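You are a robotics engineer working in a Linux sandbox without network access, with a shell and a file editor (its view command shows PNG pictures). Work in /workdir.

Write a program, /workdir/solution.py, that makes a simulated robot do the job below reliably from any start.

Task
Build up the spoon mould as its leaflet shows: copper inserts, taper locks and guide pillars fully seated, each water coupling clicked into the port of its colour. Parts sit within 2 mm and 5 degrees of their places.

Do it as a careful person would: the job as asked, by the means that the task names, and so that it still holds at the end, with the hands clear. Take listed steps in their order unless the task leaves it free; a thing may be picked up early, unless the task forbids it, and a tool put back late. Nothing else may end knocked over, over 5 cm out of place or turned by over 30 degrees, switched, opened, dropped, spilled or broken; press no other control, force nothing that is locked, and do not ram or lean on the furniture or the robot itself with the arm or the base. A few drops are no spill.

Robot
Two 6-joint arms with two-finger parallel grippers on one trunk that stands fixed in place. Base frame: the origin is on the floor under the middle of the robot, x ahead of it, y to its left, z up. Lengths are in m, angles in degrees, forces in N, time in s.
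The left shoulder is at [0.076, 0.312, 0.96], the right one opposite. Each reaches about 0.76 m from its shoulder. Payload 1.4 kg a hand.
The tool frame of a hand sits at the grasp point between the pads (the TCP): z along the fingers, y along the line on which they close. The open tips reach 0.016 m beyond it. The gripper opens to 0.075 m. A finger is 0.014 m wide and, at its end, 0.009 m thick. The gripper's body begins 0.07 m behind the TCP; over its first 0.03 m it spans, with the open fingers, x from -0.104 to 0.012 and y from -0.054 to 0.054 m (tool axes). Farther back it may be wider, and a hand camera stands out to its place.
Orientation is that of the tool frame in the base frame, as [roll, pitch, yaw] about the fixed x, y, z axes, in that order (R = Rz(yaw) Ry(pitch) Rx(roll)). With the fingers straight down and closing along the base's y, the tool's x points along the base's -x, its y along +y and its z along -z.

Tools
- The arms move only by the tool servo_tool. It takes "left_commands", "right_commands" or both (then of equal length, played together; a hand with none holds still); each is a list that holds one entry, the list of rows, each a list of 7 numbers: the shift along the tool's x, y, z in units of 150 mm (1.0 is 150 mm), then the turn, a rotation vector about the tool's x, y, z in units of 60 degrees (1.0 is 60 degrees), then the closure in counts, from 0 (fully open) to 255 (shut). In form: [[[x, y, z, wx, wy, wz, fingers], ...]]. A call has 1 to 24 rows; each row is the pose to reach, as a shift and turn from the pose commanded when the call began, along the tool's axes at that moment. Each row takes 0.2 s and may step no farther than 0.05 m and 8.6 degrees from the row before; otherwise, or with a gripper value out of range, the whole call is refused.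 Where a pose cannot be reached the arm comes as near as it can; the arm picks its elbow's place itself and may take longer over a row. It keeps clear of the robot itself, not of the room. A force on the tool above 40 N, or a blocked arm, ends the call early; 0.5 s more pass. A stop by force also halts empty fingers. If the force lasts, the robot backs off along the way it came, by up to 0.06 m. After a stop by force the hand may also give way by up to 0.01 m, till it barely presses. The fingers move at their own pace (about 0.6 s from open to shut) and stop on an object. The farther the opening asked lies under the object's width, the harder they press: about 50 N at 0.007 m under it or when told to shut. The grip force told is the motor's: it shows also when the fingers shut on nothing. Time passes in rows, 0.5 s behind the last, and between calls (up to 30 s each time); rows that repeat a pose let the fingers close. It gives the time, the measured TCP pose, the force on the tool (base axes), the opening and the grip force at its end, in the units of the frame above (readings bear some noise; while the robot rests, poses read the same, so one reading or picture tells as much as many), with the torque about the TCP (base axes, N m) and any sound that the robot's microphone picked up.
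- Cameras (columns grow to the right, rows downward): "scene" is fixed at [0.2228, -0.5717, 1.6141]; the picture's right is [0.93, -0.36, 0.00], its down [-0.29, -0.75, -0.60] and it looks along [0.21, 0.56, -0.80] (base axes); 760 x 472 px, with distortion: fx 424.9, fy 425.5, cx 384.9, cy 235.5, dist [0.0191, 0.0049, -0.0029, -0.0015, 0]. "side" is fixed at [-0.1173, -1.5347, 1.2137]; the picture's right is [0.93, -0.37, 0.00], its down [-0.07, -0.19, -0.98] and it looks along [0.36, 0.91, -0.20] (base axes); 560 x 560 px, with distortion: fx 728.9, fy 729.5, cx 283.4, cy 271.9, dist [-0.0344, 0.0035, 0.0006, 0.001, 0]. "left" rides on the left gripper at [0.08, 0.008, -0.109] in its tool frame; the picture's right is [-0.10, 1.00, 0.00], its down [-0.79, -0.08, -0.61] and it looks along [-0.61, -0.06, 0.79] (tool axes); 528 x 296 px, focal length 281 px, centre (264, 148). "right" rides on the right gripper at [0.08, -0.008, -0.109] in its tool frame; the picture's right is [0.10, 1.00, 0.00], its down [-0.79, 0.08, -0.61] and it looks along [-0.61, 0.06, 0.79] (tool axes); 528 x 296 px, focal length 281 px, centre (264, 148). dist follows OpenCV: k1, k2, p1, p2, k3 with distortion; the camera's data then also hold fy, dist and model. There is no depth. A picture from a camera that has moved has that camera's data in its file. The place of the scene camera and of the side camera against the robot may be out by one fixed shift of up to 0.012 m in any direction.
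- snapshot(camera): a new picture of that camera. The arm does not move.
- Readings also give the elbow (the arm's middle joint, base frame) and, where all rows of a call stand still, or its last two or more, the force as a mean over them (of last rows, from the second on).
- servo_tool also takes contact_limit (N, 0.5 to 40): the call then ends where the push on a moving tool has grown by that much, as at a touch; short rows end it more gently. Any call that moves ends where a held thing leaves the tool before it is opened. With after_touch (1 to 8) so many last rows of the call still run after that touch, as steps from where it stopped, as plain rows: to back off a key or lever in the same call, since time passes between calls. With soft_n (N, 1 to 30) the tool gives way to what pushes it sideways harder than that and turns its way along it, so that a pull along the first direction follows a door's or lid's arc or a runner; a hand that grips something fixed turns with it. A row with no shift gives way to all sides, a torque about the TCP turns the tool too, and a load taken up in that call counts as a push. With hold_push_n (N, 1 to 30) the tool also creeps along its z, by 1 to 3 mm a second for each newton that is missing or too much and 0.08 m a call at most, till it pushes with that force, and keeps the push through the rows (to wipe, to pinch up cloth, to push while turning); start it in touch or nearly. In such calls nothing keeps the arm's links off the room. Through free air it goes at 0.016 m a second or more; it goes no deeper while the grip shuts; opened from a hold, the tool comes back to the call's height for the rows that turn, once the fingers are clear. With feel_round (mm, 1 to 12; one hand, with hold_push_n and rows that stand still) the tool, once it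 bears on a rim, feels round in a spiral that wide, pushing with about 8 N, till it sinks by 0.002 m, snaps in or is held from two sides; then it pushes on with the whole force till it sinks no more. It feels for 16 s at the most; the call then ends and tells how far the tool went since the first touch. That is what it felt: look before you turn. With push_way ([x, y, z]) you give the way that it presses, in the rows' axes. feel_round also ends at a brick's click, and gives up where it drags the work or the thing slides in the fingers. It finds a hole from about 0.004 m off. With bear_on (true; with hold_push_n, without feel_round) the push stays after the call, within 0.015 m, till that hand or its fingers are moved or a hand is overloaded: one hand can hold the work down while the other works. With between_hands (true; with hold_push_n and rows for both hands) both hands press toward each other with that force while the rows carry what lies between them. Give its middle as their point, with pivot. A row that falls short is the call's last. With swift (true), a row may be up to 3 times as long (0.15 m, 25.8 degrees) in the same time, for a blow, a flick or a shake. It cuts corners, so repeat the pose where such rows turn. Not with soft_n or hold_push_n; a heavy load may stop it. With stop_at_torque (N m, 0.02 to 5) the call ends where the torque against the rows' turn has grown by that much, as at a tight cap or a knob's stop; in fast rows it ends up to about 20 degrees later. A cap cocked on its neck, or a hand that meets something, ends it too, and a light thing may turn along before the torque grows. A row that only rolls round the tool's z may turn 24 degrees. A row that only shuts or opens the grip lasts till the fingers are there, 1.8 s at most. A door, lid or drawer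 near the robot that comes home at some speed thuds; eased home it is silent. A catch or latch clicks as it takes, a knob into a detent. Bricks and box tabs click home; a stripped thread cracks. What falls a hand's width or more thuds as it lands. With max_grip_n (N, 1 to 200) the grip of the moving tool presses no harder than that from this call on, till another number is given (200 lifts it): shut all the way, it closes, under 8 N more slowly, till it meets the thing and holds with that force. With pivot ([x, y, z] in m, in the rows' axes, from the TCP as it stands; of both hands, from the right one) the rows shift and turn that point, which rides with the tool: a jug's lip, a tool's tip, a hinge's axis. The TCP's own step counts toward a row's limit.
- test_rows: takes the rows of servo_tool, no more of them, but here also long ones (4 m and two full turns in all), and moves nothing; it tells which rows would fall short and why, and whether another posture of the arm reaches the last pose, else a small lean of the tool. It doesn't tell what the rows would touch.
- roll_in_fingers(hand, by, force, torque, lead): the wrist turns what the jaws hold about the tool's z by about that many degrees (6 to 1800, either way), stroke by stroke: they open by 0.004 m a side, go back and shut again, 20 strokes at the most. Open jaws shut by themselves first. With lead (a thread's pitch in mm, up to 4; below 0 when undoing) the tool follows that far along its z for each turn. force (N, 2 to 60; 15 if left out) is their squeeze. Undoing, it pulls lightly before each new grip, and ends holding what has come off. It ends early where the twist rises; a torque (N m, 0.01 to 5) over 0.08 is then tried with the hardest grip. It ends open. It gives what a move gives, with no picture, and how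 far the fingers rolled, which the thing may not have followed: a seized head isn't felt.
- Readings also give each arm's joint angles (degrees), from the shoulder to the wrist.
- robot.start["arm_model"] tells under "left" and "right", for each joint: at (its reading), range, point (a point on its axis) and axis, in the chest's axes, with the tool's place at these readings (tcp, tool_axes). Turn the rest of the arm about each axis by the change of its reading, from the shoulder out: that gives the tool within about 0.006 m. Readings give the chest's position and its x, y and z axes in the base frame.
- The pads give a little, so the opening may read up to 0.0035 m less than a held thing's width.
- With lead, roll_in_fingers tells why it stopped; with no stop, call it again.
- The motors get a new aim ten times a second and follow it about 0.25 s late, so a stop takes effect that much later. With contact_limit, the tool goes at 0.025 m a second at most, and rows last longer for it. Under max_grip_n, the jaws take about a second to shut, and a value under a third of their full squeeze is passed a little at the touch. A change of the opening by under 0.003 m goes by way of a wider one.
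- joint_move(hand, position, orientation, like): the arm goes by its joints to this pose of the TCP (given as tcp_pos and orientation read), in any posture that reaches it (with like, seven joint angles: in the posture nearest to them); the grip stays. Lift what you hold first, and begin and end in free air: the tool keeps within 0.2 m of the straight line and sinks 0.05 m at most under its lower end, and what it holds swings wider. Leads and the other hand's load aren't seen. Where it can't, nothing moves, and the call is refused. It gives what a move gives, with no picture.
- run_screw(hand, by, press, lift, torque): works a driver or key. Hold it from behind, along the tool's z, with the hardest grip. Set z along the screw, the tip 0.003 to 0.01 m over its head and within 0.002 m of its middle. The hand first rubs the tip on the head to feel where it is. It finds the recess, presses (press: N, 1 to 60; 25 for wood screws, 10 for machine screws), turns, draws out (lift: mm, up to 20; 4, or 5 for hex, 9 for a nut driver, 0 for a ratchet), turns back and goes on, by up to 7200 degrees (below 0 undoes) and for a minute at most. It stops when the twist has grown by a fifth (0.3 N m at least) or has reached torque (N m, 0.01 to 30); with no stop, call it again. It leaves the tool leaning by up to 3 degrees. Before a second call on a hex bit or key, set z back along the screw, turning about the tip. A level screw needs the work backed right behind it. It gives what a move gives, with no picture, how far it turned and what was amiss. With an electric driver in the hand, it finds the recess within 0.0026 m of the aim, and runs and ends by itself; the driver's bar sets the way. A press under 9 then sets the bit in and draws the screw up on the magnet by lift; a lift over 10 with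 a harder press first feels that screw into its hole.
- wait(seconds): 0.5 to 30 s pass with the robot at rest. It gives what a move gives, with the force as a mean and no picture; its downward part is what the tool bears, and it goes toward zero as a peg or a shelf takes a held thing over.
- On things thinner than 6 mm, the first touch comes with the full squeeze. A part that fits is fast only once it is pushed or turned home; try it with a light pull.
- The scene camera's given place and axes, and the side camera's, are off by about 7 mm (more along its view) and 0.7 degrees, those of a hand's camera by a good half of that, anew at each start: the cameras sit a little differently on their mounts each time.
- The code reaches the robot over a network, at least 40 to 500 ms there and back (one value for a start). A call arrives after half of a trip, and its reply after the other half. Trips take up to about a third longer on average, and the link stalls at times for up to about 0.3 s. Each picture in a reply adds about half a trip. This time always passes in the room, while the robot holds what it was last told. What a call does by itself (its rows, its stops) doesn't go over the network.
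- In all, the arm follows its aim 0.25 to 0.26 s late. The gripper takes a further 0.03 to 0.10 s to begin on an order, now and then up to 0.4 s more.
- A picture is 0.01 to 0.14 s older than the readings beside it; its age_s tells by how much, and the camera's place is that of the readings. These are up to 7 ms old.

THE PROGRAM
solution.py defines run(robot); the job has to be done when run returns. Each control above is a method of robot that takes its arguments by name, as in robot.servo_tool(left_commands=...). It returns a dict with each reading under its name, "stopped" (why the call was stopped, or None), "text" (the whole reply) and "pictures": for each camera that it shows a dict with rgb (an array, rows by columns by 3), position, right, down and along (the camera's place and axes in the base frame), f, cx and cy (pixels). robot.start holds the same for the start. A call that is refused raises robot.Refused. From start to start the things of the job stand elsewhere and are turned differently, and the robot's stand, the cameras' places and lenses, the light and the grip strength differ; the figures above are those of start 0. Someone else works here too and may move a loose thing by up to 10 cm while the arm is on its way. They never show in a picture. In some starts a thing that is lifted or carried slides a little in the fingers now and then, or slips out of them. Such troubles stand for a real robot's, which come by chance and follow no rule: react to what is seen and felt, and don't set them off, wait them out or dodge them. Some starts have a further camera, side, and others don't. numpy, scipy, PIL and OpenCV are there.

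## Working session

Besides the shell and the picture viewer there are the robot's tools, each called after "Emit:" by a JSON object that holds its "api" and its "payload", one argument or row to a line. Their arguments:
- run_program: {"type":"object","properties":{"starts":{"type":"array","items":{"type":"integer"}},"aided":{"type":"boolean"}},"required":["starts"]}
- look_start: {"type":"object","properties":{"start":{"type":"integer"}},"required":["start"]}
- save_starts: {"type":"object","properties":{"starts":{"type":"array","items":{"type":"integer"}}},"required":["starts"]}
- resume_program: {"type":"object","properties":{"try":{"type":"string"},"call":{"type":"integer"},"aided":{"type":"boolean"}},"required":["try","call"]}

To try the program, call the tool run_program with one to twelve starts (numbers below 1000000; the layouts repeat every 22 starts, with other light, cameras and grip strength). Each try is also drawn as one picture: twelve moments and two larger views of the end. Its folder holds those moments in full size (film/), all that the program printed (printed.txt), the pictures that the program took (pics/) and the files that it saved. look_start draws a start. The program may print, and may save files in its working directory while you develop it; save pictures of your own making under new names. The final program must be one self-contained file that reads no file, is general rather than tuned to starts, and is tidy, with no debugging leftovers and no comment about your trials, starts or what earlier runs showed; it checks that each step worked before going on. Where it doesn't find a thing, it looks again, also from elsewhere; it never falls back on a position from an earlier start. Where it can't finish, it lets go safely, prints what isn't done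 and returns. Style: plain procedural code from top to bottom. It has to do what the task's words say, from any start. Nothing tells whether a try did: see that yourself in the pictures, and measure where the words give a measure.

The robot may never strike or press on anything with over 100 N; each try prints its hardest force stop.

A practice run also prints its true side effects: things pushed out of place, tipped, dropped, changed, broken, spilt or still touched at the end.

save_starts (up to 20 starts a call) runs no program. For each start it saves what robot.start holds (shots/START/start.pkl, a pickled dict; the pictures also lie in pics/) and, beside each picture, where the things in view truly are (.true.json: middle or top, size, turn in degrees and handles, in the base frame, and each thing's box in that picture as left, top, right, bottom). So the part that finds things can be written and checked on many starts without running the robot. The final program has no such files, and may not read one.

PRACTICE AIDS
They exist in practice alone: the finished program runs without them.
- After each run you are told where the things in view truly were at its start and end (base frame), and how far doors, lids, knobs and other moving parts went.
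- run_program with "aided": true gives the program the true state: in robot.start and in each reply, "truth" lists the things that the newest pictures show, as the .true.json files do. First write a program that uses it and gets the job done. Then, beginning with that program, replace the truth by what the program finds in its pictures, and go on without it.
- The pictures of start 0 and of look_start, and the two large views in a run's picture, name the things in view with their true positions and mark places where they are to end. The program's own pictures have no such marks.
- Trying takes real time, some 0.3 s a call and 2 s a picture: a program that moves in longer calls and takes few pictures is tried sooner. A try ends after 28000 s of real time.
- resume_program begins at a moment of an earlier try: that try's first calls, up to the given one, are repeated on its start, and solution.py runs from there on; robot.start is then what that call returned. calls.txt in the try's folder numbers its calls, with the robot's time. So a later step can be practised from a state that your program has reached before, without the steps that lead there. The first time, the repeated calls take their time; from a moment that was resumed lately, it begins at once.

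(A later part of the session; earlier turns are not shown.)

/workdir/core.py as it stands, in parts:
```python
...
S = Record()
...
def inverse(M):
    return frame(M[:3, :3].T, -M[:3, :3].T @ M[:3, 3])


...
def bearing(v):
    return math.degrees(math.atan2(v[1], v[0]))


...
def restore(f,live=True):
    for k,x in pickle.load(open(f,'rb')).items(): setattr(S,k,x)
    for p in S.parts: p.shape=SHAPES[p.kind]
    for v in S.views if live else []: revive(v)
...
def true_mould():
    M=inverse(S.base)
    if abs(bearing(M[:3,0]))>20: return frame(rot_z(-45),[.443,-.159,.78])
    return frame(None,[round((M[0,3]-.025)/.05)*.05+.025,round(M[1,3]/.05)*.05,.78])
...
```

```bash
cd /workdir; cat ld.py lg.sh lst.py mo.py sub.py mk.sh; ls runs | tail -30; ls v | head -50
```

```text
from core import *
import core
import pickle,glob,json,sys,time
np.set_printoptions(precision=2,suppress=True,linewidth=190)
def load(d):
    if isinstance(d,int): d=sorted(glob.glob(f'runs/0*_start{d}/S.pkl'))[0][:-6]
    elif '/' not in d: d=sorted(glob.glob('runs/'+d.replace(':','_start')+('' if ':' in d else '*')))[0]
    core.restore(d+'/S.pkl');return S
def pic(v,sc=1,marks=(),dim=True,crop=None):
    im=v.rgb.copy()
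    if dim: im[v.free==0]=im[v.free==0]*[.6,.4,.6]
    if crop is not None:
        c,w,h=crop;o=np.round(np.array(c)-np.array([w,h])/2/sc)
        im=cv2.warpAffine(im,np.array([[sc,0,-o[0]*sc+sc/2-.5],[0,sc,-o[1]*sc+sc/2-.5]]),(w,h),flags=cv2.INTER_CUBIC)
    else: im=cv2.resize(im,None,fx=sc,fy=sc,interpolation=cv2.INTER_CUBIC);o=0
    for U,col in marks:
        for u in U:
            if np.abs(u).max()<3000: cv2.circle(im,tuple(np.round(((u-o+.5)*sc-.5)*16).astype(int).tolist()),12,col,-1,cv2.LINE_AA,4)
    return np.ascontiguousarray((im[::-1,::-1] if getattr(v,'arm',None) else im)[:,:,::-1])
def sheet(ims,cols,out='v/a.png'):
    h=max(i.shape[0] for i in ims);w=max(i.shape[1] for i in ims);ims=[cv2.copyMakeBorder(i,0,h-i.shape[0],0,w-i.shape[1],0) for i in ims]
    while len(ims)%cols: ims.append(ims[0]*0)
    cv2.imwrite(out,np.vstack([np.hstack(ims[k:k+cols]) for k in range(0,len(ims),cols)]))
def text(im,t): cv2.putText(im,str(t),(3,14),0,.5,(0,255,255),1);return im
HAVE=[0,1,2,3,5,7,10,11,14,15,18]
def old(n):
    s=pickle.load(open(sorted(glob.glob(f'runs/0*_start{n}/S.pkl'))[0],'rb'))
    S.base=s['first_base'];S.places=new_places();S.log=[];S.arms=s['arms'];S.views=s['views'][1:];S.parts=[]
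    for v in S.views: v.image=cv2.GaussianBlur(np.sqrt(v.rgb.astype(np.float32)*255),(0,0),.6);v.ridges=edge_field(v.image,.8,1.3)
    return true_parts(n)
def rd(d): return sorted(glob.glob('runs/'+d.replace(':','_start')))[0]
def resurvey(d,quiet=False):
    core.restore(rd(d)+'/S0.pkl',False)
    S.views=S.views[:15];S.log=[];S.places=new_places();S.caution=.03
    S.parts=[Record(kind=p.kind,shape=SHAPES[p.kind],pose=None,in_hand=None,width=0.,fallen=False,seated=False,takes=0,last_spot=None,failed=[]) for p in S.places]
    S.leaflet=frame(rot_y(LEAFLET_LEAN),(0.125,-0.04,TABLE))
    for a in S.arms:
        q=a.q;a.__dict__.update(vars(new_arm(a.name,a.side)));calibrate(a);a.q=rest_joints(a);own=[];m=False
        for v in [v for v in S.views if v.arm is a]:
            revive(v);v.free[3:-3,3:-3]=1;own.append(v);m=m or measure_mount(a,own);learn_from(v,(8,) if len(a.sights)<2 else (0,8))
        for v in own:
            if not v.placed: learn_from(v,(0,3))
        a.table=table_colour(own)
        for v in own: label(v)
    S.leaflet=find_leaflet(S.views);S.field=distance_field(fixtures())
    if not quiet: print(d,' '.join(f'{l[1][0]}{l[2]}:{l[3]:.2f}' for l in S.log if l[0]=='sight'),S.log[-1][1:])
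    return S.views
SURV={0:'018:110',1:'017:1',2:'017:2',3:'018:113',4:'019:114',5:'018:115',6:'019:116',7:'018:117',8:'018:118',9:'017:9',10:'018:120',11:'019:121',12:'019:122',13:'018:123',14:'018:124'}
#!/bin/bash
# lg.sh RUN:START [grep -v pattern]
grep -v "${2:-push\|at grip\|shut\|hover\|settle\|SAID\|inside\|loose\|held\|in place}" runs/${1/:/_start}/log.txt | sed 's/real=[0-9]* //; s/  */ /g' | cut -c1-${W:-140}
import json,glob,sys
for i in map(int,sys.argv[1:]):
    th={}
    for f in glob.glob(f'shots/{i}/pics/*.true.json'):
        for t in json.load(open(f))['things']:
            if 'hose' in t['name']: continue
            th[(t['name'],tuple(t['centre']))]=t
    print(i,' | '.join(f"{''.join(w[0] for w in t['name'].split())} {t['centre'][0]:.3f},{t['centre'][1]:.3f}"+(f" y{t['yaw']:.0f}" if 'ins' in t['name'] else '')+(f" TILT{t['tilt']} y{t['yaw']} z{t['centre'][2]}" if t['tilt'] else '') for k,t in sorted(th.items())))
import sys,cv2,numpy as np,os
# mo.py out cols scale files...
out,cols,sc=sys.argv[1],int(sys.argv[2]),float(sys.argv[3]);ims=[]
for f in sys.argv[4:]:
    im=cv2.imread(f)
    if 'left' in f or 'right' in f: im=im[::-1,::-1]
    im=cv2.resize(im,(int(528*sc),int(296*sc)),interpolation=cv2.INTER_CUBIC)
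    cv2.putText(im,os.path.basename(f)[:-4],(5,18),0,.55,(0,255,255),1);ims.append(im)
while len(ims)%cols: ims.append(ims[0]*0)
cv2.imwrite(out,np.vstack([np.hstack(ims[k:k+cols]) for k in range(0,len(ims),cols)]))
def sub(f,a,b):
    f='/workdir/src/'+f; s=open(f).read(); assert s.count(a)==1,(f,a[:60],s.count(a)); open(f,'w').write(s.replace(a,b))
def between(f,a,b,new):
    s=open('src/'+f).read();i=s.index(a);j=s.index(b,i) if b else len(s);open('src/'+f,'w').write(s[:i]+new+s[j:])
#!/bin/bash
cd /workdir; cat src/[1-9]_*.py > solution.py; cp solution.py core.py; python -c "import core"
010_start18
010_start2
010_start3
010_start5
010_start7
011_start0
012_start0
013_start0
014_start0
015_start0
016_start0
017_start1
017_start2
017_start9
018_start110
018_start113
018_start114
018_start115
018_start116
018_start117
018_start118
018_start120
018_start121
018_start122
018_start123
018_start124
019_start114
019_start116
019_start121
019_start122
a.png
b.png
m0.png
m12.png
m18.png
m6.png
o1
o2
p1.txt
p2.txt
surv0.pkl
surv1.pkl
surv10.pkl
surv11.pkl
surv12.pkl
surv13.pkl
surv14.pkl
surv2.pkl
surv3.pkl
surv4.pkl
surv5.pkl
surv6.pkl
surv7.pkl
surv8.pkl
surv9.pkl
```

View /workdir/start0/pics/000_scene.png

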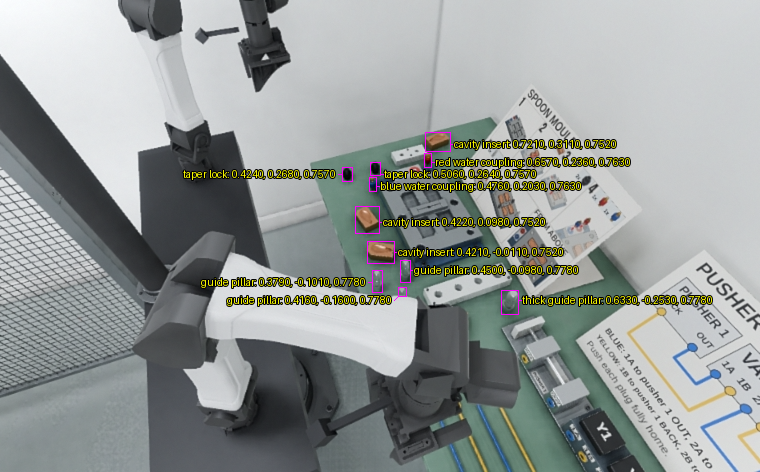

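```bash
cd /workdir; python lst.py $(seq 0 21) | cut -c1-420; cat t23.py
```

```text
0 bwc 0.476,0.203 | ci 0.421,-0.011 y151 | ci 0.422,0.098 y101 | ci 0.510,-0.257 y62 | ci 0.721,0.311 y8 | gp 0.379,-0.101 | gp 0.416,-0.160 | gp 0.450,-0.098 | rwc 0.657,0.236 | tl 0.424,0.268 | tl 0.506,0.264 | tgp 0.633,-0.253
1 bwc 0.438,0.233 | ci 0.331,0.075 y-86 | ci 0.345,-0.042 y-44 | ci 0.376,-0.304 y-140 | ci 0.391,0.099 y-87 | gp 0.628,-0.063 | gp 0.640,-0.122 | gp 0.653,-0.207 | rwc 0.383,0.250 | tl 0.357,0.167 | tl 0.661,0.275 | tgp 0.482,-0.336
2 bwc 0.479,0.282 | ci 0.351,-0.049 y179 | ci 0.369,0.223 y-66 | ci 0.417,-0.161 y138 | ci 0.628,0.189 y168 | gp 0.391,-0.274 | gp 0.507,-0.178 | gp 0.630,-0.007 | rwc 0.441,0.228 | tl 0.337,0.050 | tl 0.389,0.136 | tgp 0.495,-0.321
3 bwc 0.748,0.255 | ci 0.401,-0.076 y49 | ci 0.408,0.016 y137 | ci 0.413,0.170 y13 | ci 0.474,-0.302 y136 | gp 0.431,-0.146 | gp 0.584,-0.317 | gp 0.690,0.036 | rwc 0.543,0.224 | tl 0.382,0.250 | tl 0.544,0.277 | tgp 0.673,-0.173
4 bwc 0.416,0.241 | ci 0.403,0.105 y-15 | ci 0.428,-0.025 y-14 | ci 0.501,0.299 y-92 | ci 0.528,-0.265 y102 | gp 0.398,-0.224 | gp 0.473,0.111 | gp 0.602,-0.111 | rwc 0.679,0.157 | tl 0.400,0.177 | tl 0.580,0.331 | tgp 0.394,-0.103
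5 bwc 0.386,0.289 | ci 0.347,0.110 y-56 | ci 0.359,-0.003 y36 | ci 0.387,-0.141 y132 | ci 0.640,0.090 y-80 | gp 0.501,-0.228 | gp 0.594,-0.060 | gp 0.648,0.008 | rwc 0.488,0.316 | tl 0.335,0.204 | tl 0.422,0.368 | tgp 0.648,-0.195
6 bwc 0.559,0.226 | ci 0.349,0.103 y149 | ci 0.422,-0.086 y34 | ci 0.424,-0.261 y152 | ci 0.440,0.235 y-28 | gp 0.469,-0.177 | gp 0.690,-0.290 | gp 0.697,-0.245 | rwc 0.699,0.268 | tl 0.512,0.269 | tl 0.696,0.203 | tgp 0.617,-0.287
7 bwc 0.548,0.197 TILT61 y143.0 z0.755 | ci 0.349,0.107 y70 | ci 0.355,-0.125 y-54 | ci 0.364,0.003 y-116 | ci 0.416,0.199 y-167 | gp 0.365,-0.211 | gp 0.389,-0.038 TILT94 y-95.0 z0.75 | gp 0.628,-0.005 | rwc 0.631,0.195 | tl 0.370,0.261 | tl 0.552,0.288 | tgp 0.742,-0.270
8 bwc 0.471,0.314 | ci 0.402,-0.035 y-142 | ci 0.404,0.039 y170 | ci 0.418,0.248 y154 | ci 0.534,-0.249 y76 | gp 0.429,-0.242 | gp 0.592,-0.232 | gp 0.686,-0.037 | rwc 0.412,0.187 | tl 0.411,0.097 | tl 0.528,0.239 | tgp 0.729,-0.226
9 bwc 0.462,0.288 | ci 0.330,-0.138 y-47 | ci 0.368,-0.047 y-98 | ci 0.369,0.054 y145 | ci 0.420,-0.181 y2 | gp 0.433,-0.262 | gp 0.503,-0.299 | gp 0.648,-0.135 | rwc 0.348,0.284 | tl 0.391,0.175 | tl 0.407,0.237 | tgp 0.675,-0.255
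10 bwc 0.689,0.047 | ci 0.373,0.277 y55 | ci 0.418,-0.124 y62 | ci 0.451,0.003 y-102 | ci 0.526,-0.262 y60 | gp 0.459,-0.259 | gp 0.704,-0.153 | gp 0.723,-0.197 | rwc 0.487,0.283 | tl 0.436,0.207 | tl 0.523,0.341 | tgp 0.689,-0.097
11 bwc 0.556,0.185 TILT90 y-68.0 z0.75 | ci 0.337,0.157 y-165 | ci 0.345,-0.098 y-70 | ci 0.363,0.009 y-167 | ci 0.377,-0.299 y37 | gp 0.400,-0.116 | gp 0.604,-0.192 | gp 0.693,-0.244 | rwc 0.406,0.238 | tl 0.454,0.278 | tl 0.684,0.268 | tgp 0.514,-0.157
12 bwc 0.639,0.320 | ci 0.373,0.042 y171 | ci 0.380,0.238 y-58 | ci 0.385,-0.092 y147 | ci 0.491,-0.297 y-134 | gp 0.391,-0.218 | gp 0.607,-0.115 | gp 0.633,0.004 | rwc 0.502,0.237 | tl 0.368,0.153 | tl 0.423,0.315 | tgp 0.336,-0.234
13 bwc 0.650,0.218 TILT90 y-73.0 z0.75 | ci 0.354,-0.237 y-139 | ci 0.362,0.093 y-7 | ci 0.368,0.237 y136 | ci 0.396,-0.127 y151 | gp 0.324,-0.163 | gp 0.545,-0.236 | gp 0.648,-0.061 | rwc 0.378,0.327 | tl 0.455,0.255 | tl 0.641,0.037 | tgp 0.451,-0.275
14 bwc 0.477,0.273 | ci 0.487,0.055 y-10 | ci 0.488,0.155 y-143 | ci 0.513,-0.160 y-39 | ci 0.568,0.278 y-146 | gp 0.428,-0.109 | gp 0.509,-0.295 | gp 0.615,-0.273 | rwc 0.476,-0.067 | tl 0.438,-0.006 | tl 0.692,0.193 | tgp 0.805,-0.292
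15 bwc 0.647,-0.078 | ci 0.282,-0.105 y-31 | ci 0.322,-0.032 y134 | ci 0.379,0.028 y-152 | ci 0.489,0.119 y-23 | gp 0.424,-0.352 | gp 0.452,-0.002 | gp 0.491,-0.282 | ml 0.622,-0.335 | rwc 0.535,0.073 | tl 0.570,0.032 | tl 0.740,-0.072 | tgp 0.403,-0.484
16 bwc 0.506,0.279 | ci 0.332,0.368 y77 | ci 0.369,-0.115 y81 | ci 0.375,-0.210 y87 | ci 0.383,0.242 y-90 | gp 0.485,-0.230 | gp 0.567,-0.189 | gp 0.663,-0.236 | rwc 0.629,0.186 | tl 0.347,0.020 | tl 0.431,0.341 | tgp 0.575,-0.057
17 bwc 0.563,0.179 | ci 0.355,0.051 y-75 | ci 0.370,-0.136 y58 | ci 0.381,0.183 y47 | ci 0.407,-0.315 y-31 | gp 0.519,-0.310 | gp 0.638,-0.078 | gp 0.698,-0.256 | rwc 0.644,0.213 | tl 0.366,0.257 | tl 0.368,-0.021 | tgp 0.530,-0.180
18 bwc 0.408,0.285 | ci 0.409,-0.155 y-154 | ci 0.420,-0.085 y6 | ci 0.420,-0.006 y-53 | ci 0.484,0.281 y-8 | gp 0.526,-0.296 | gp 0.622,-0.138 | gp 0.691,0.007 | rwc 0.476,0.181 | tl 0.497,0.344 | tl 0.790,0.302 | tgp 0.489,-0.216
19 bwc 0.606,0.335 | ci 0.337,-0.101 y89 | ci 0.362,0.141 y-88 | ci 0.387,-0.265 y121 | ci 0.418,0.288 y0 | gp 0.398,-0.141 | gp 0.604,-0.242 | gp 0.637,0.024 | rwc 0.385,0.207 | tl 0.319,0.043 | tl 0.491,0.263 | tgp 0.629,0.156
20 bwc 0.315,0.218 | ci 0.325,-0.179 y67 | ci 0.367,-0.053 y-23 | ci 0.370,0.046 y114 | ci 0.377,0.267 y-104 | gp 0.465,-0.093 | gp 0.631,-0.074 | gp 0.715,-0.066 | rwc 0.476,0.286 | tl 0.357,0.362 | tl 0.470,0.369 | tgp 0.444,-0.235
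21 bwc 0.595,0.271 | ci 0.377,0.041 y-146 | ci 0.418,-0.046 y-70 | ci 0.423,0.156 y-136 | ci 0.441,-0.196 y53 | gp 0.552,-0.262 | gp 0.687,-0.164 | gp 0.691,-0.227 | rwc 0.518,0.201 | tl 0.405,0.231 | tl 0.446,0.041 | tgp 0.439,-0.308
from ld import *
MOULD=pickle.load(open('moulds.pkl','rb'))
def world(n):
    S.robot=None;S.log=[];S.views=[];S.places=new_places();S.arms=[new_arm('left',1),new_arm('right',-1)]
    x,y=MOULD[n][:2] if not hasattr(MOULD[n],'shape') or MOULD[n].ndim==1 else MOULD[n][:2,3]
    S.base=inverse(frame(rot_z(-45 if n==15 else 0),[x,y,.78]));S.base=inverse(true_mould())
    for a in S.arms: a.base=S.base;a.q=backward(a.side,rest_pose(a))
    S.parts=true_parts(n)
    for p in S.parts:
        if p.tilt:
            c=apply(p.pose,[0,0,.011 if p.kind=='blue' else .01]);b={(7,'blue'):(104,60),(7,'pillar'):(178,94),(11,'blue'):(21,90),(13,'blue'):(17,90)}[n,p.kind]
            R=rot_z(b[0])@rot_y(b[1]);cz={7:-.025 if p.kind=='blue' else -.030}.get(n,-.030);p.pose=frame(R,np.r_[c[:2],cz]-R[:,2]*p.shape.height/2)
    S.leaflet=frame(rot_y(27),{0:(.14,-.1),14:(.12,-.02),11:(.14,.02),18:(.14,0)}.get(n,(.14 if -S.base[0,3]>.56 and n!=15 and n!=3 else .16,0))+(TABLE,))
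    S.field=distance_field(fixtures())
if __name__=='__main__':
  for n in map(int,sys.argv[1:]) if len(sys.argv)>1 else range(22):
    world(n);t=time.time();out=[]
    for place in S.places:
        for k in range(4):
            cand=[p for p in S.parts if p.kind==place.kind and not p.seated]
            F=[distance_field(bodies(p),S.field) for p in cand]
            m=min((best_move(p,place,f,0) for p,f in zip(cand,F)),key=lambda m:m.cost)
            if m.cost>6: m=min((best_move(p,place,f,3 if lean(p.pose)>20 else 1) for p,f in zip(cand,F)),key=lambda m:m.cost)
            if m.cost==math.inf:
                out.append(f'{place.kind}:NONE');m.part=cand[0];m.place=place;m.goal=mouth_pose(place)
            else: out.append(f'{place.kind[0]}{m.arm.name[0].upper()}{m.cost:.0f}'+('>' if m.place is None else '')+(str(m.note).replace('np.float64','').replace(' ','') if m.cost>10 else ''))
            m.part.pose=m.goal
            if m.place: m.part.pose=shifted(m.goal,-UP*SEAT_DEPTH[place.kind]);m.part.seated=True;place.part=m.part;break
    print(n,inverse(S.base)[:2,3]*1000,f'{time.time()-t:.0f}s',*out,flush=True)
```

```bash
cd /workdir; ./mk.sh; touch survey_only
```

```text
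(no output)
```

Emit:
{"api": "run_program", "payload": {
  "starts": [15,16,17,18,19,20,21]
}}

```text
start 15: the program ran to its end; ended at 72 s after 31 calls; force stops 0; side effects: none; picture: runs/020_start15/film.png
truly, at the start (base frame, m): cavity insert middle [0.379, 0.028, 0.752], turned -152.0 degrees; cavity insert middle [0.489, 0.119, 0.752], turned -23.0 degrees; cavity insert middle [0.282, -0.105, 0.752], turned -31.0 degrees; cavity insert middle [0.322, -0.032, 0.752], turned 134.0 degrees; guide pillar middle [0.491, -0.282, 0.778], turned 53.0 degrees; guide pillar middle [0.424, -0.352, 0.778], turned 77.0 degrees; guide pillar middle [0.452, -0.002, 0.778], turned -70.0 degrees; thick guide pillar middle [0.403, -0.484, 0.778], turned -2.0 degrees; taper lock middle [0.57, 0.032, 0.757], turned 78.0 degrees; taper lock middle [0.74, -0.072, 0.757], turned -119.0 degrees; blue water coupling middle [0.647, -0.078, 0.763], turned 101.0 degrees; red water coupling middle [0.535, 0.073, 0.763], turned 57.0 degrees; mould leaflet middle [0.622, -0.335, 0.873], turned -135.0 degrees; yellow hose plug middle [0.034, -0.371, 0.747], turned 135.0 degrees; blue hose plug middle [0.063, -0.399, 0.747], turned 135.0 degrees; yellow hose plug middle [0.091, -0.427, 0.747], turned 135.0 degrees
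truly, at the end (base frame, m): cavity insert middle [0.379, 0.028, 0.752], turned -152.0 degrees; cavity insert middle [0.489, 0.119, 0.752], turned -23.0 degrees; cavity insert middle [0.282, -0.105, 0.752], turned -31.0 degrees; cavity insert middle [0.322, -0.032, 0.752], turned 134.0 degrees; guide pillar middle [0.491, -0.282, 0.778], turned 53.0 degrees; guide pillar middle [0.424, -0.352, 0.778], turned 77.0 degrees; guide pillar middle [0.452, -0.002, 0.778], turned -70.0 degrees; thick guide pillar middle [0.403, -0.484, 0.778], turned -2.0 degrees; taper lock middle [0.57, 0.032, 0.757], turned 78.0 degrees; taper lock middle [0.74, -0.072, 0.757], turned -119.0 degrees; blue water coupling middle [0.647, -0.078, 0.763], turned 101.0 degrees; red water coupling middle [0.535, 0.073, 0.763], turned 57.0 degrees; yellow hose plug middle [0.091, -0.427, 0.747], turned 135.0 degrees; blue hose plug middle [0.063, -0.399, 0.747], turned 135.0 degrees; yellow hose plug middle [0.034, -0.371, 0.747], turned 135.0 degrees; mould leaflet middle [0.622, -0.335, 0.873], turned -135.0 degrees
survey only
END [t=71 real=102 cpu=18 m=484 v=14]

start 16: the program ran to its end; ended at 63 s after 33 calls; force stops 0; side effects: none; picture: runs/020_start16/film.png
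truly, at the start (base frame, m): cavity insert middle [0.383, 0.242, 0.752], turned -90.0 degrees; cavity insert middle [0.332, 0.368, 0.752], turned 77.0 degrees; cavity insert middle [0.369, -0.115, 0.752], turned 81.0 degrees; cavity insert middle [0.375, -0.21, 0.752], turned 87.0 degrees; guide pillar middle [0.485, -0.23, 0.778], turned 169.0 degrees; guide pillar middle [0.663, -0.236, 0.778], turned 148.0 degrees; guide pillar middle [0.567, -0.189, 0.778], turned -91.0 degrees; thick guide pillar middle [0.575, -0.057, 0.778], turned 38.0 degrees; taper lock middle [0.431, 0.341, 0.757], turned -6.0 degrees; taper lock middle [0.347, 0.02, 0.757], turned 165.0 degrees; blue water coupling middle [0.506, 0.279, 0.763], turned 134.0 degrees; red water coupling middle [0.629, 0.186, 0.763], turned -84.0 degrees; blue hose plug middle [0.346, -0.338, 0.747], turned 180.0 degrees; yellow hose plug middle [0.386, -0.338, 0.747], turned 180.0 degrees; blue hose plug middle [0.426, -0.338, 0.747], turned 180.0 degrees; yellow hose plug middle [0.466, -0.338, 0.747], turned 180.0 degrees
truly, at the end (base frame, m): cavity insert middle [0.383, 0.242, 0.752], turned -90.0 degrees; cavity insert middle [0.332, 0.368, 0.752], turned 77.0 degrees; cavity insert middle [0.369, -0.115, 0.752], turned 81.0 degrees; cavity insert middle [0.375, -0.21, 0.752], turned 87.0 degrees; guide pillar middle [0.485, -0.23, 0.778], turned 169.0 degrees; guide pillar middle [0.663, -0.236, 0.778], turned 148.0 degrees; guide pillar middle [0.567, -0.189, 0.778], turned -91.0 degrees; thick guide pillar middle [0.575, -0.057, 0.778], turned 38.0 degrees; taper lock middle [0.431, 0.341, 0.757], turned -6.0 degrees; taper lock middle [0.347, 0.02, 0.757], turned 165.0 degrees; blue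 water coupling middle [0.506, 0.279, 0.763], turned 134.0 degrees; red water coupling middle [0.629, 0.186, 0.763], turned -84.0 degrees; yellow hose plug middle [0.466, -0.338, 0.747], turned 180.0 degrees; blue hose plug middle [0.426, -0.338, 0.747], turned 180.0 degrees; yellow hose plug middle [0.386, -0.338, 0.747], turned 180.0 degrees; blue hose plug middle [0.346, -0.338, 0.747], turned 180.0 degrees
survey only
END [t=63 real=102 cpu=20 m=477 v=15]

start 17: the program ran to its end; ended at 66 s after 33 calls; force stops 0; side effects: none; picture: runs/020_start17/film.png
truly, at the start (base frame, m): cavity insert middle [0.355, 0.051, 0.752], turned -75.0 degrees; cavity insert middle [0.381, 0.183, 0.752], turned 47.0 degrees; cavity insert middle [0.407, -0.315, 0.752], turned -31.0 degrees; cavity insert middle [0.37, -0.136, 0.752], turned 58.0 degrees; guide pillar middle [0.519, -0.31, 0.778], turned 17.0 degrees; guide pillar middle [0.698, -0.256, 0.778], turned 119.0 degrees; guide pillar middle [0.638, -0.078, 0.778], turned -7.0 degrees; thick guide pillar middle [0.53, -0.18, 0.778], turned 38.0 degrees; taper lock middle [0.368, -0.021, 0.757], turned -125.0 degrees; taper lock middle [0.366, 0.257, 0.757], turned -128.0 degrees; blue water coupling middle [0.563, 0.179, 0.763], turned 141.0 degrees; red water coupling middle [0.644, 0.213, 0.763], turned 87.0 degrees; blue hose plug middle [0.346, -0.438, 0.747], turned 180.0 degrees; yellow hose plug middle [0.386, -0.438, 0.747], turned 180.0 degrees; blue hose plug middle [0.426, -0.438, 0.747], turned 180.0 degrees; yellow hose plug middle [0.466, -0.438, 0.747], turned 180.0 degrees
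truly, at the end (base frame, m): cavity insert middle [0.355, 0.051, 0.752], turned -75.0 degrees; cavity insert middle [0.381, 0.183, 0.752], turned 47.0 degrees; cavity insert middle [0.407, -0.315, 0.752], turned -31.0 degrees; cavity insert middle [0.37, -0.136, 0.752], turned 58.0 degrees; guide pillar middle [0.519, -0.31, 0.778], turned 17.0 degrees; guide pillar middle [0.698, -0.256, 0.778], turned 119.0 degrees; guide pillar middle [0.638, -0.078, 0.778], turned -7.0 degrees; thick guide pillar middle [0.53, -0.18, 0.778], turned 38.0 degrees; taper lock middle [0.368, -0.021, 0.757], turned -125.0 degrees; taper lock middle [0.366, 0.257, 0.757], turned -128.0 degrees; blue water coupling middle [0.563, 0.179, 0.763], turned 141.0 degrees; red water coupling middle [0.644, 0.213, 0.763], turned 87.0 degrees; yellow hose plug middle [0.466, -0.438, 0.747], turned 180.0 degrees; blue hose plug middle [0.426, -0.438, 0.747], turned 180.0 degrees; yellow hose plug middle [0.386, -0.438, 0.747], turned 180.0 degrees; blue hose plug middle [0.346, -0.438, 0.747], turned 180.0 degrees
survey only
END [t=65 real=103 cpu=18 m=483 v=15]

start 18: the program ran to its end; ended at 63 s after 33 calls; force stops 0; side effects: none; picture: runs/020_start18/film.png
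truly, at the start (base frame, m): cavity insert middle [0.484, 0.281, 0.752], turned -8.0 degrees; cavity insert middle [0.42, -0.006, 0.752], turned -53.0 degrees; cavity insert middle [0.409, -0.155, 0.752], turned -154.0 degrees; cavity insert middle [0.42, -0.085, 0.752], turned 6.0 degrees; guide pillar middle [0.526, -0.296, 0.778], turned -5.0 degrees; guide pillar middle [0.622, -0.138, 0.778], turned 171.0 degrees; guide pillar middle [0.691, 0.007, 0.778], turned -87.0 degrees; thick guide pillar middle [0.489, -0.216, 0.778], turned -76.0 degrees; taper lock middle [0.79, 0.302, 0.757], turned -151.0 degrees; taper lock middle [0.497, 0.344, 0.757], turned 39.0 degrees; blue water coupling middle [0.408, 0.285, 0.763], turned -110.0 degrees; red water coupling middle [0.476, 0.181, 0.763], turned 33.0 degrees; blue hose plug middle [0.396, -0.388, 0.747], turned 180.0 degrees; yellow hose plug middle [0.436, -0.388, 0.747], turned 180.0 degrees; blue hose plug middle [0.476, -0.388, 0.747], turned 180.0 degrees; yellow hose plug middle [0.516, -0.388, 0.747], turned 180.0 degrees
truly, at the end (base frame, m): cavity insert middle [0.484, 0.281, 0.752], turned -8.0 degrees; cavity insert middle [0.42, -0.006, 0.752], turned -53.0 degrees; cavity insert middle [0.409, -0.155, 0.752], turned -154.0 degrees; cavity insert middle [0.42, -0.085, 0.752], turned 6.0 degrees; guide pillar middle [0.526, -0.296, 0.778], turned -5.0 degrees; guide pillar middle [0.622, -0.138, 0.778], turned 171.0 degrees; guide pillar middle [0.691, 0.007, 0.778], turned -87.0 degrees; thick guide pillar middle [0.489, -0.216, 0.778], turned -76.0 degrees; taper lock middle [0.79, 0.302, 0.757], turned -151.0 degrees; taper lock middle [0.497, 0.344, 0.757], turned 39.0 degrees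; blue water coupling middle [0.408, 0.285, 0.763], turned -110.0 degrees; red water coupling middle [0.476, 0.181, 0.763], turned 33.0 degrees; yellow hose plug middle [0.516, -0.388, 0.747], turned 180.0 degrees; blue hose plug middle [0.476, -0.388, 0.747], turned 180.0 degrees; yellow hose plug middle [0.436, -0.388, 0.747], turned 180.0 degrees; blue hose plug middle [0.396, -0.388, 0.747], turned 180.0 degrees
survey only
END [t=63 real=100 cpu=22 m=482 v=15]

start 19: the program ran to its end; ended at 63 s after 33 calls; force stops 0; side effects: none; picture: runs/020_start19/film.png
truly, at the start (base frame, m): cavity insert middle [0.362, 0.141, 0.752], turned -88.0 degrees; cavity insert middle [0.418, 0.288, 0.752], turned 0.0 degrees; cavity insert middle [0.387, -0.265, 0.752], turned 121.0 degrees; cavity insert middle [0.337, -0.101, 0.752], turned 89.0 degrees; guide pillar middle [0.604, -0.242, 0.778], turned 95.0 degrees; guide pillar middle [0.398, -0.141, 0.778], turned -83.0 degrees; guide pillar middle [0.637, 0.024, 0.778], turned 47.0 degrees; thick guide pillar middle [0.629, 0.156, 0.778], turned 98.0 degrees; taper lock middle [0.319, 0.043, 0.757], turned -97.0 degrees; taper lock middle [0.491, 0.263, 0.757], turned 114.0 degrees; blue water coupling middle [0.606, 0.335, 0.763], turned 71.0 degrees; red water coupling middle [0.385, 0.207, 0.763], turned -140.0 degrees; blue hose plug middle [0.346, -0.388, 0.747], turned 180.0 degrees; yellow hose plug middle [0.386, -0.388, 0.747], turned 180.0 degrees; blue hose plug middle [0.426, -0.388, 0.747], turned 180.0 degrees; yellow hose plug middle [0.466, -0.388, 0.747], turned 180.0 degrees
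truly, at the end (base frame, m): cavity insert middle [0.362, 0.141, 0.752], turned -88.0 degrees; cavity insert middle [0.418, 0.288, 0.752], turned 0.0 degrees; cavity insert middle [0.387, -0.265, 0.752], turned 121.0 degrees; cavity insert middle [0.337, -0.101, 0.752], turned 89.0 degrees; guide pillar middle [0.604, -0.242, 0.778], turned 95.0 degrees; guide pillar middle [0.398, -0.141, 0.778], turned -83.0 degrees; guide pillar middle [0.637, 0.024, 0.778], turned 47.0 degrees; thick guide pillar middle [0.629, 0.156, 0.778], turned 98.0 degrees; taper lock middle [0.319, 0.043, 0.757], turned -97.0 degrees; taper lock middle [0.491, 0.263, 0.757], turned 114.0 degrees; blue water coupling middle [0.606, 0.335, 0.763], turned 71.0 degrees; red water coupling middle [0.385, 0.207, 0.763], turned -140.0 degrees; yellow hose plug middle [0.466, -0.388, 0.747], turned 180.0 degrees; blue hose plug middle [0.426, -0.388, 0.747], turned 180.0 degrees; yellow hose plug middle [0.386, -0.388, 0.747], turned 180.0 degrees; blue hose plug middle [0.346, -0.388, 0.747], turned 180.0 degrees
survey only
END [t=63 real=105 cpu=21 m=483 v=15]

start 20: the program ran to its end; ended at 62 s after 33 calls; force stops 0; side effects: none; picture: runs/020_start20/film.png
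truly, at the start (base frame, m): cavity insert middle [0.377, 0.267, 0.752], turned -104.0 degrees; cavity insert middle [0.37, 0.046, 0.752], turned 114.0 degrees; cavity insert middle [0.325, -0.179, 0.752], turned 67.0 degrees; cavity insert middle [0.367, -0.053, 0.752], turned -23.0 degrees; guide pillar middle [0.465, -0.093, 0.778], turned -103.0 degrees; guide pillar middle [0.715, -0.066, 0.778], turned 50.0 degrees; guide pillar middle [0.631, -0.074, 0.778], turned 84.0 degrees; thick guide pillar middle [0.444, -0.235, 0.778], turned -154.0 degrees; taper lock middle [0.357, 0.362, 0.757], turned -142.0 degrees; taper lock middle [0.47, 0.369, 0.757], turned 25.0 degrees; blue water coupling middle [0.315, 0.218, 0.763], turned -107.0 degrees; red water coupling middle [0.476, 0.286, 0.763], turned -49.0 degrees; blue hose plug middle [0.346, -0.338, 0.747], turned 180.0 degrees; yellow hose plug middle [0.386, -0.338, 0.747], turned 180.0 degrees; blue hose plug middle [0.426, -0.338, 0.747], turned 180.0 degrees; yellow hose plug middle [0.466, -0.338, 0.747], turned 180.0 degrees
truly, at the end (base frame, m): cavity insert middle [0.377, 0.267, 0.752], turned -104.0 degrees; cavity insert middle [0.37, 0.046, 0.752], turned 114.0 degrees; cavity insert middle [0.325, -0.179, 0.752], turned 67.0 degrees; cavity insert middle [0.367, -0.053, 0.752], turned -23.0 degrees; guide pillar middle [0.465, -0.093, 0.778], turned -103.0 degrees; guide pillar middle [0.715, -0.066, 0.778], turned 50.0 degrees; guide pillar middle [0.631, -0.074, 0.778], turned 84.0 degrees; thick guide pillar middle [0.444, -0.235, 0.778], turned -154.0 degrees; taper lock middle [0.357, 0.362, 0.757], turned -142.0 degrees; taper lock middle [0.47, 0.369, 0.757], turned 25.0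 degrees; blue water coupling middle [0.315, 0.218, 0.763], turned -107.0 degrees; red water coupling middle [0.476, 0.286, 0.763], turned -49.0 degrees; yellow hose plug middle [0.466, -0.338, 0.747], turned 180.0 degrees; blue hose plug middle [0.426, -0.338, 0.747], turned 180.0 degrees; yellow hose plug middle [0.386, -0.338, 0.747], turned 180.0 degrees; blue hose plug middle [0.346, -0.338, 0.747], turned 180.0 degrees
survey only
END [t=62 real=106 cpu=19 m=475 v=15]

start 21: the program ran to its end; ended at 66 s after 33 calls; force stops 0; side effects: none; picture: runs/020_start21/film.png
truly, at the start (base frame, m): cavity insert middle [0.423, 0.156, 0.752], turned -136.0 degrees; cavity insert middle [0.377, 0.041, 0.752], turned -146.0 degrees; cavity insert middle [0.418, -0.046, 0.752], turned -70.0 degrees; cavity insert middle [0.441, -0.196, 0.752], turned 53.0 degrees; guide pillar middle [0.687, -0.164, 0.778], turned 163.0 degrees; guide pillar middle [0.691, -0.227, 0.778], turned 27.0 degrees; guide pillar middle [0.552, -0.262, 0.778], turned -149.0 degrees; thick guide pillar middle [0.439, -0.308, 0.778], turned 96.0 degrees; taper lock middle [0.446, 0.041, 0.757], turned 165.0 degrees; taper lock middle [0.405, 0.231, 0.757], turned -156.0 degrees; blue water coupling middle [0.595, 0.271, 0.763], turned -138.0 degrees; red water coupling middle [0.518, 0.201, 0.763], turned -71.0 degrees; blue hose plug middle [0.396, -0.438, 0.747], turned 180.0 degrees; yellow hose plug middle [0.436, -0.438, 0.747], turned 180.0 degrees; blue hose plug middle [0.476, -0.438, 0.747], turned 180.0 degrees; yellow hose plug middle [0.516, -0.438, 0.747], turned 180.0 degrees
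truly, at the end (base frame, m): cavity insert middle [0.423, 0.156, 0.752], turned -136.0 degrees; cavity insert middle [0.377, 0.041, 0.752], turned -146.0 degrees; cavity insert middle [0.418, -0.046, 0.752], turned -70.0 degrees; cavity insert middle [0.441, -0.196, 0.752], turned 53.0 degrees; guide pillar middle [0.687, -0.164, 0.778], turned 163.0 degrees; guide pillar middle [0.691, -0.227, 0.778], turned 27.0 degrees; guide pillar middle [0.552, -0.262, 0.778], turned -149.0 degrees; thick guide pillar middle [0.439, -0.308, 0.778], turned 96.0 degrees; taper lock middle [0.446, 0.041, 0.757], turned 165.0 degrees; taper lock middle [0.405, 0.231, 0.757], turned -156.0 degrees; blue water coupling middle [0.595, 0.271, 0.763], turned -138.0 degrees; red water coupling middle [0.518, 0.201, 0.763], turned -71.0 degrees; yellow hose plug middle [0.516, -0.438, 0.747], turned 180.0 degrees; blue hose plug middle [0.476, -0.438, 0.747], turned 180.0 degrees; yellow hose plug middle [0.436, -0.438, 0.747], turned 180.0 degrees; blue hose plug middle [0.396, -0.438, 0.747], turned 180.0 degrees
survey only
END [t=66 real=102 cpu=21 m=483 v=15]
```

```bash
cd /workdir; rm survey_only; cat t33.py; sed -i "s/14:'018:124'}/14:'018:124',15:'020:15',16:'020:16',17:'020:17',18:'020:18',19:'020:19',20:'020:20',21:'020:21'}/" ld.py
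```

```text
from ld import *
import io,contextlib
for n in eval(sys.argv[1]):
    views=resurvey(SURV[n]);core.dump(f'v/surv{n}.pkl');t=time.process_time()
    cells=open_cells(.003);o=io.StringIO()
    with contextlib.redirect_stdout(o): doubt=take_stock(views,cells[cells[:,2]==TABLE],[])
    T=true_parts(n);out=[]
    for l in o.getvalue().split('\n'):
        if l:
            w=l.split();spot=np.array(l.split('[')[1].split(']')[0].split(),float)/1000
            e=min([length((p.pose[:2,3]-spot[:2])) for p in T if p.kind==w[1]])
            out.append(f"{w[1][:3]}{'F'*(w[2]!='fallen=False')} {w[4]}/{w[6]}"+(f' ERR{e*1000:.0f}' if e>.003 else ''))
    print('   ',', '.join(out),'lost',[p.kind for p in lost_parts()],f'{time.process_time()-t:.0f}s')
```

```bash
cd /workdir; (python t33.py "[15,16,17,18]" > v/o1 2>&1 &  python t33.py "[19,20,21]" > v/o2 2>&1; wait); cat v/o1 v/o2; python - <<'E'
from ld import *
for n in range(22):
    core.restore(f'v/surv{n}.pkl',False)
    M=inverse(S.base);print(n,M[:2,3]*1000,round(bearing(M[:3,0]),1),true_mould()[:2,3]*1000,'leaflet',S.leaflet[:2,3]*1000,round(bearing(S.leaflet[:3,1])-90))
E
```

```text
020:15 l8:0.96 l8:0.97 l0:0.93 l0:0.94 l0:0.97 l0:0.93 l0:0.92 l0:0.93 r8:0.96 r8:0.99 r0:0.93 r0:0.94 r0:0.90 r0:0.92 (array([1.  , 0.16, 0.  ]), 164)
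    ins 0.90/6, ins 0.87/7, ins 0.86/5, ins 0.80/4, loc 0.87/8, loc 0.80/6, red 0.77/8, blu 0.85/8, pil 0.85/8, pil 0.82/8, thi 0.78/4, pil 0.76/8 lost [] 16s
020:16 l8:0.92 l8:0.90 l0:0.96 l0:0.99 l0:0.95 l0:0.92 l0:0.86 l0:0.84 r8:0.97 r8:0.96 r0:0.97 r0:0.98 r0:0.89 r0:0.95 r0:0.92 (array([ 1.  ,  0.15, -0.08]), 187)
    ins 0.82/1, ins 0.80/2, ins 0.78/4, ins 0.70/4, loc 0.91/5, loc 0.74/6, blu 0.60/6, thi 0.83/8, pil 0.72/5, pil 0.68/3, pil 0.53/2, pil 0.50/2 ERR17, pil 0.40/1 ERR67, pil 0.40/1 ERR32 lost ['insert', 'red', 'blue', 'pillar'] 13s
020:17 l8:0.96 l8:0.99 l0:0.99 l0:1.00 l0:0.95 l0:0.95 l0:0.94 l0:0.94 r8:0.97 r8:0.98 r0:0.91 r0:0.99 r0:0.91 r0:0.91 r0:0.87 (array([-1.  ,  0.16,  0.  ]), 224)
    ins 0.91/4, ins 0.89/3, ins 0.89/5, ins 0.87/5, loc 0.89/3, loc 0.88/7, red 0.79/8, blu 0.70/5, thi 0.88/8, pil 0.82/8, pil 0.76/7, pil 0.69/7 lost [] 16s
020:18 l8:0.96 l8:0.98 l0:0.99 l0:0.98 l0:0.99 l0:0.98 l0:0.93 l0:0.88 r8:0.98 r8:0.97 r0:0.98 r0:0.97 r0:0.92 r0:0.93 r0:0.86 (array([-1.  ,  0.15,  0.  ]), 174)
    ins 0.90/4, ins 0.86/5, ins 0.86/6, ins 0.86/6, loc 0.92/4, loc 0.88/5, red 0.75/8, blu 0.61/2, pil 0.84/8, pil 0.82/8, thi 0.74/3, pil 0.69/3 lost ['blue'] 15s
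020:19 l8:0.96 l8:0.99 l0:0.99 l0:0.99 l0:0.98 l0:0.98 l0:0.92 l0:0.91 r8:0.97 r8:0.96 r0:0.99 r0:0.98 r0:0.96 r0:0.94 r0:0.89 (array([2.  , 0.15, 0.03]), 178)
    ins 0.90/3, ins 0.88/4, ins 0.86/3, ins 0.85/6, loc 0.94/5, loc 0.89/5, red 0.72/2, blu 0.83/8, pil 0.82/8, thi 0.81/7, pil 0.78/5, pil 0.70/4 lost [] 14s
020:20 l8:0.91 l8:0.95 l0:0.99 l0:0.98 l0:0.97 l0:0.92 l0:0.88 l0:0.88 r8:0.97 r8:0.96 r0:0.98 r0:0.98 r0:0.89 r0:0.92 r0:0.91 (array([-1.  ,  0.15,  0.08]), 172)
    ins 0.90/4, ins 0.85/6, ins 0.85/7, ins 0.84/2, loc 0.91/7, loc 0.81/1, red 0.72/8, blu 0.88/4, pil 0.87/8, pil 0.70/8, pil 0.67/8, thi 0.63/2 lost ['lock'] 14s
020:21 l8:0.95 l8:0.96 l0:0.98 l0:0.98 l0:0.96 l0:0.98 l0:0.94 l0:0.95 r8:0.99 r8:0.99 r0:0.92 r0:0.97 r0:0.95 r0:0.92 r0:0.90 (array([-1.  ,  0.16,  0.  ]), 234)
    ins 0.92/4, ins 0.90/6, ins 0.87/6, ins 0.85/3, loc 0.89/5, loc 0.88/8, red 0.83/6, blu 0.84/7, pil 0.74/8, pil 0.69/8, pil 0.67/8, thi 0.62/2 lost [] 16s
0 [587.52  46.52] -0.1 [575.  50.] leaflet [140. -90.] -3
1 [540.72 -16.9 ] -0.3 [525.   0.] leaflet [158.   0.] 0
2 [538.97  10.09] -0.6 [525.   0.] leaflet [158.   3.] -1
3 [581.48  14.  ] -0.5 [575.   0.] leaflet [154.  -7.] 0
4 [577.86  37.66] 0.2 [575.  50.] leaflet [144. -13.] 0
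5 [531.1   89.32] -0.2 [525. 100.] leaflet [154.   0.] 0
6 [595.52   2.96] -0.6 [575.   0.] leaflet [158.   3.] -1
7 [537.21  -0.4 ] 0.1 [525.   0.] leaflet [158.   3.] -1
8 [575.33  54.75] 0.0 [575.  50.] leaflet [150. -17.] 1
9 [515.55  -8.96] -0.1 [525.   0.] leaflet [156.   3.] 0
10 [589.76  50.39] -0.2 [575.  50.] leaflet [156.   0.] 0
11 [539.49  25.12] -0.0 [525.  50.] leaflet [136.  20.] -2
12 [515.72  42.83] -0.4 [525.  50.] leaflet [148.  44.] -2
13 [524.52  48.16] -0.1 [525.  50.] leaflet [156.   0.] 0
14 [609.22   2.46] 0.7 [625.   0.] leaflet [116. -20.] 3
15 [ 443.59 -169.48] -45.3 [ 443. -159.] leaflet [156.   0.] 1
16 [528.09  89.82] -0.1 [525. 100.] leaflet [148. -80.] 1
17 [533.38  -6.33] 0.3 [525.   0.] leaflet [158.   3.] -1
18 [575.07  50.53] -0.5 [575.  50.] leaflet [146.   0.] -1
19 [515.52  49.71] -0.1 [525.  50.] leaflet [150.  34.] 2
20 [522.82  91.81] -0.6 [525. 100.] leaflet [152.  83.] -1
21 [577.37   6.12] 0.3 [575.   0.] leaflet [158.   3.] -1
```

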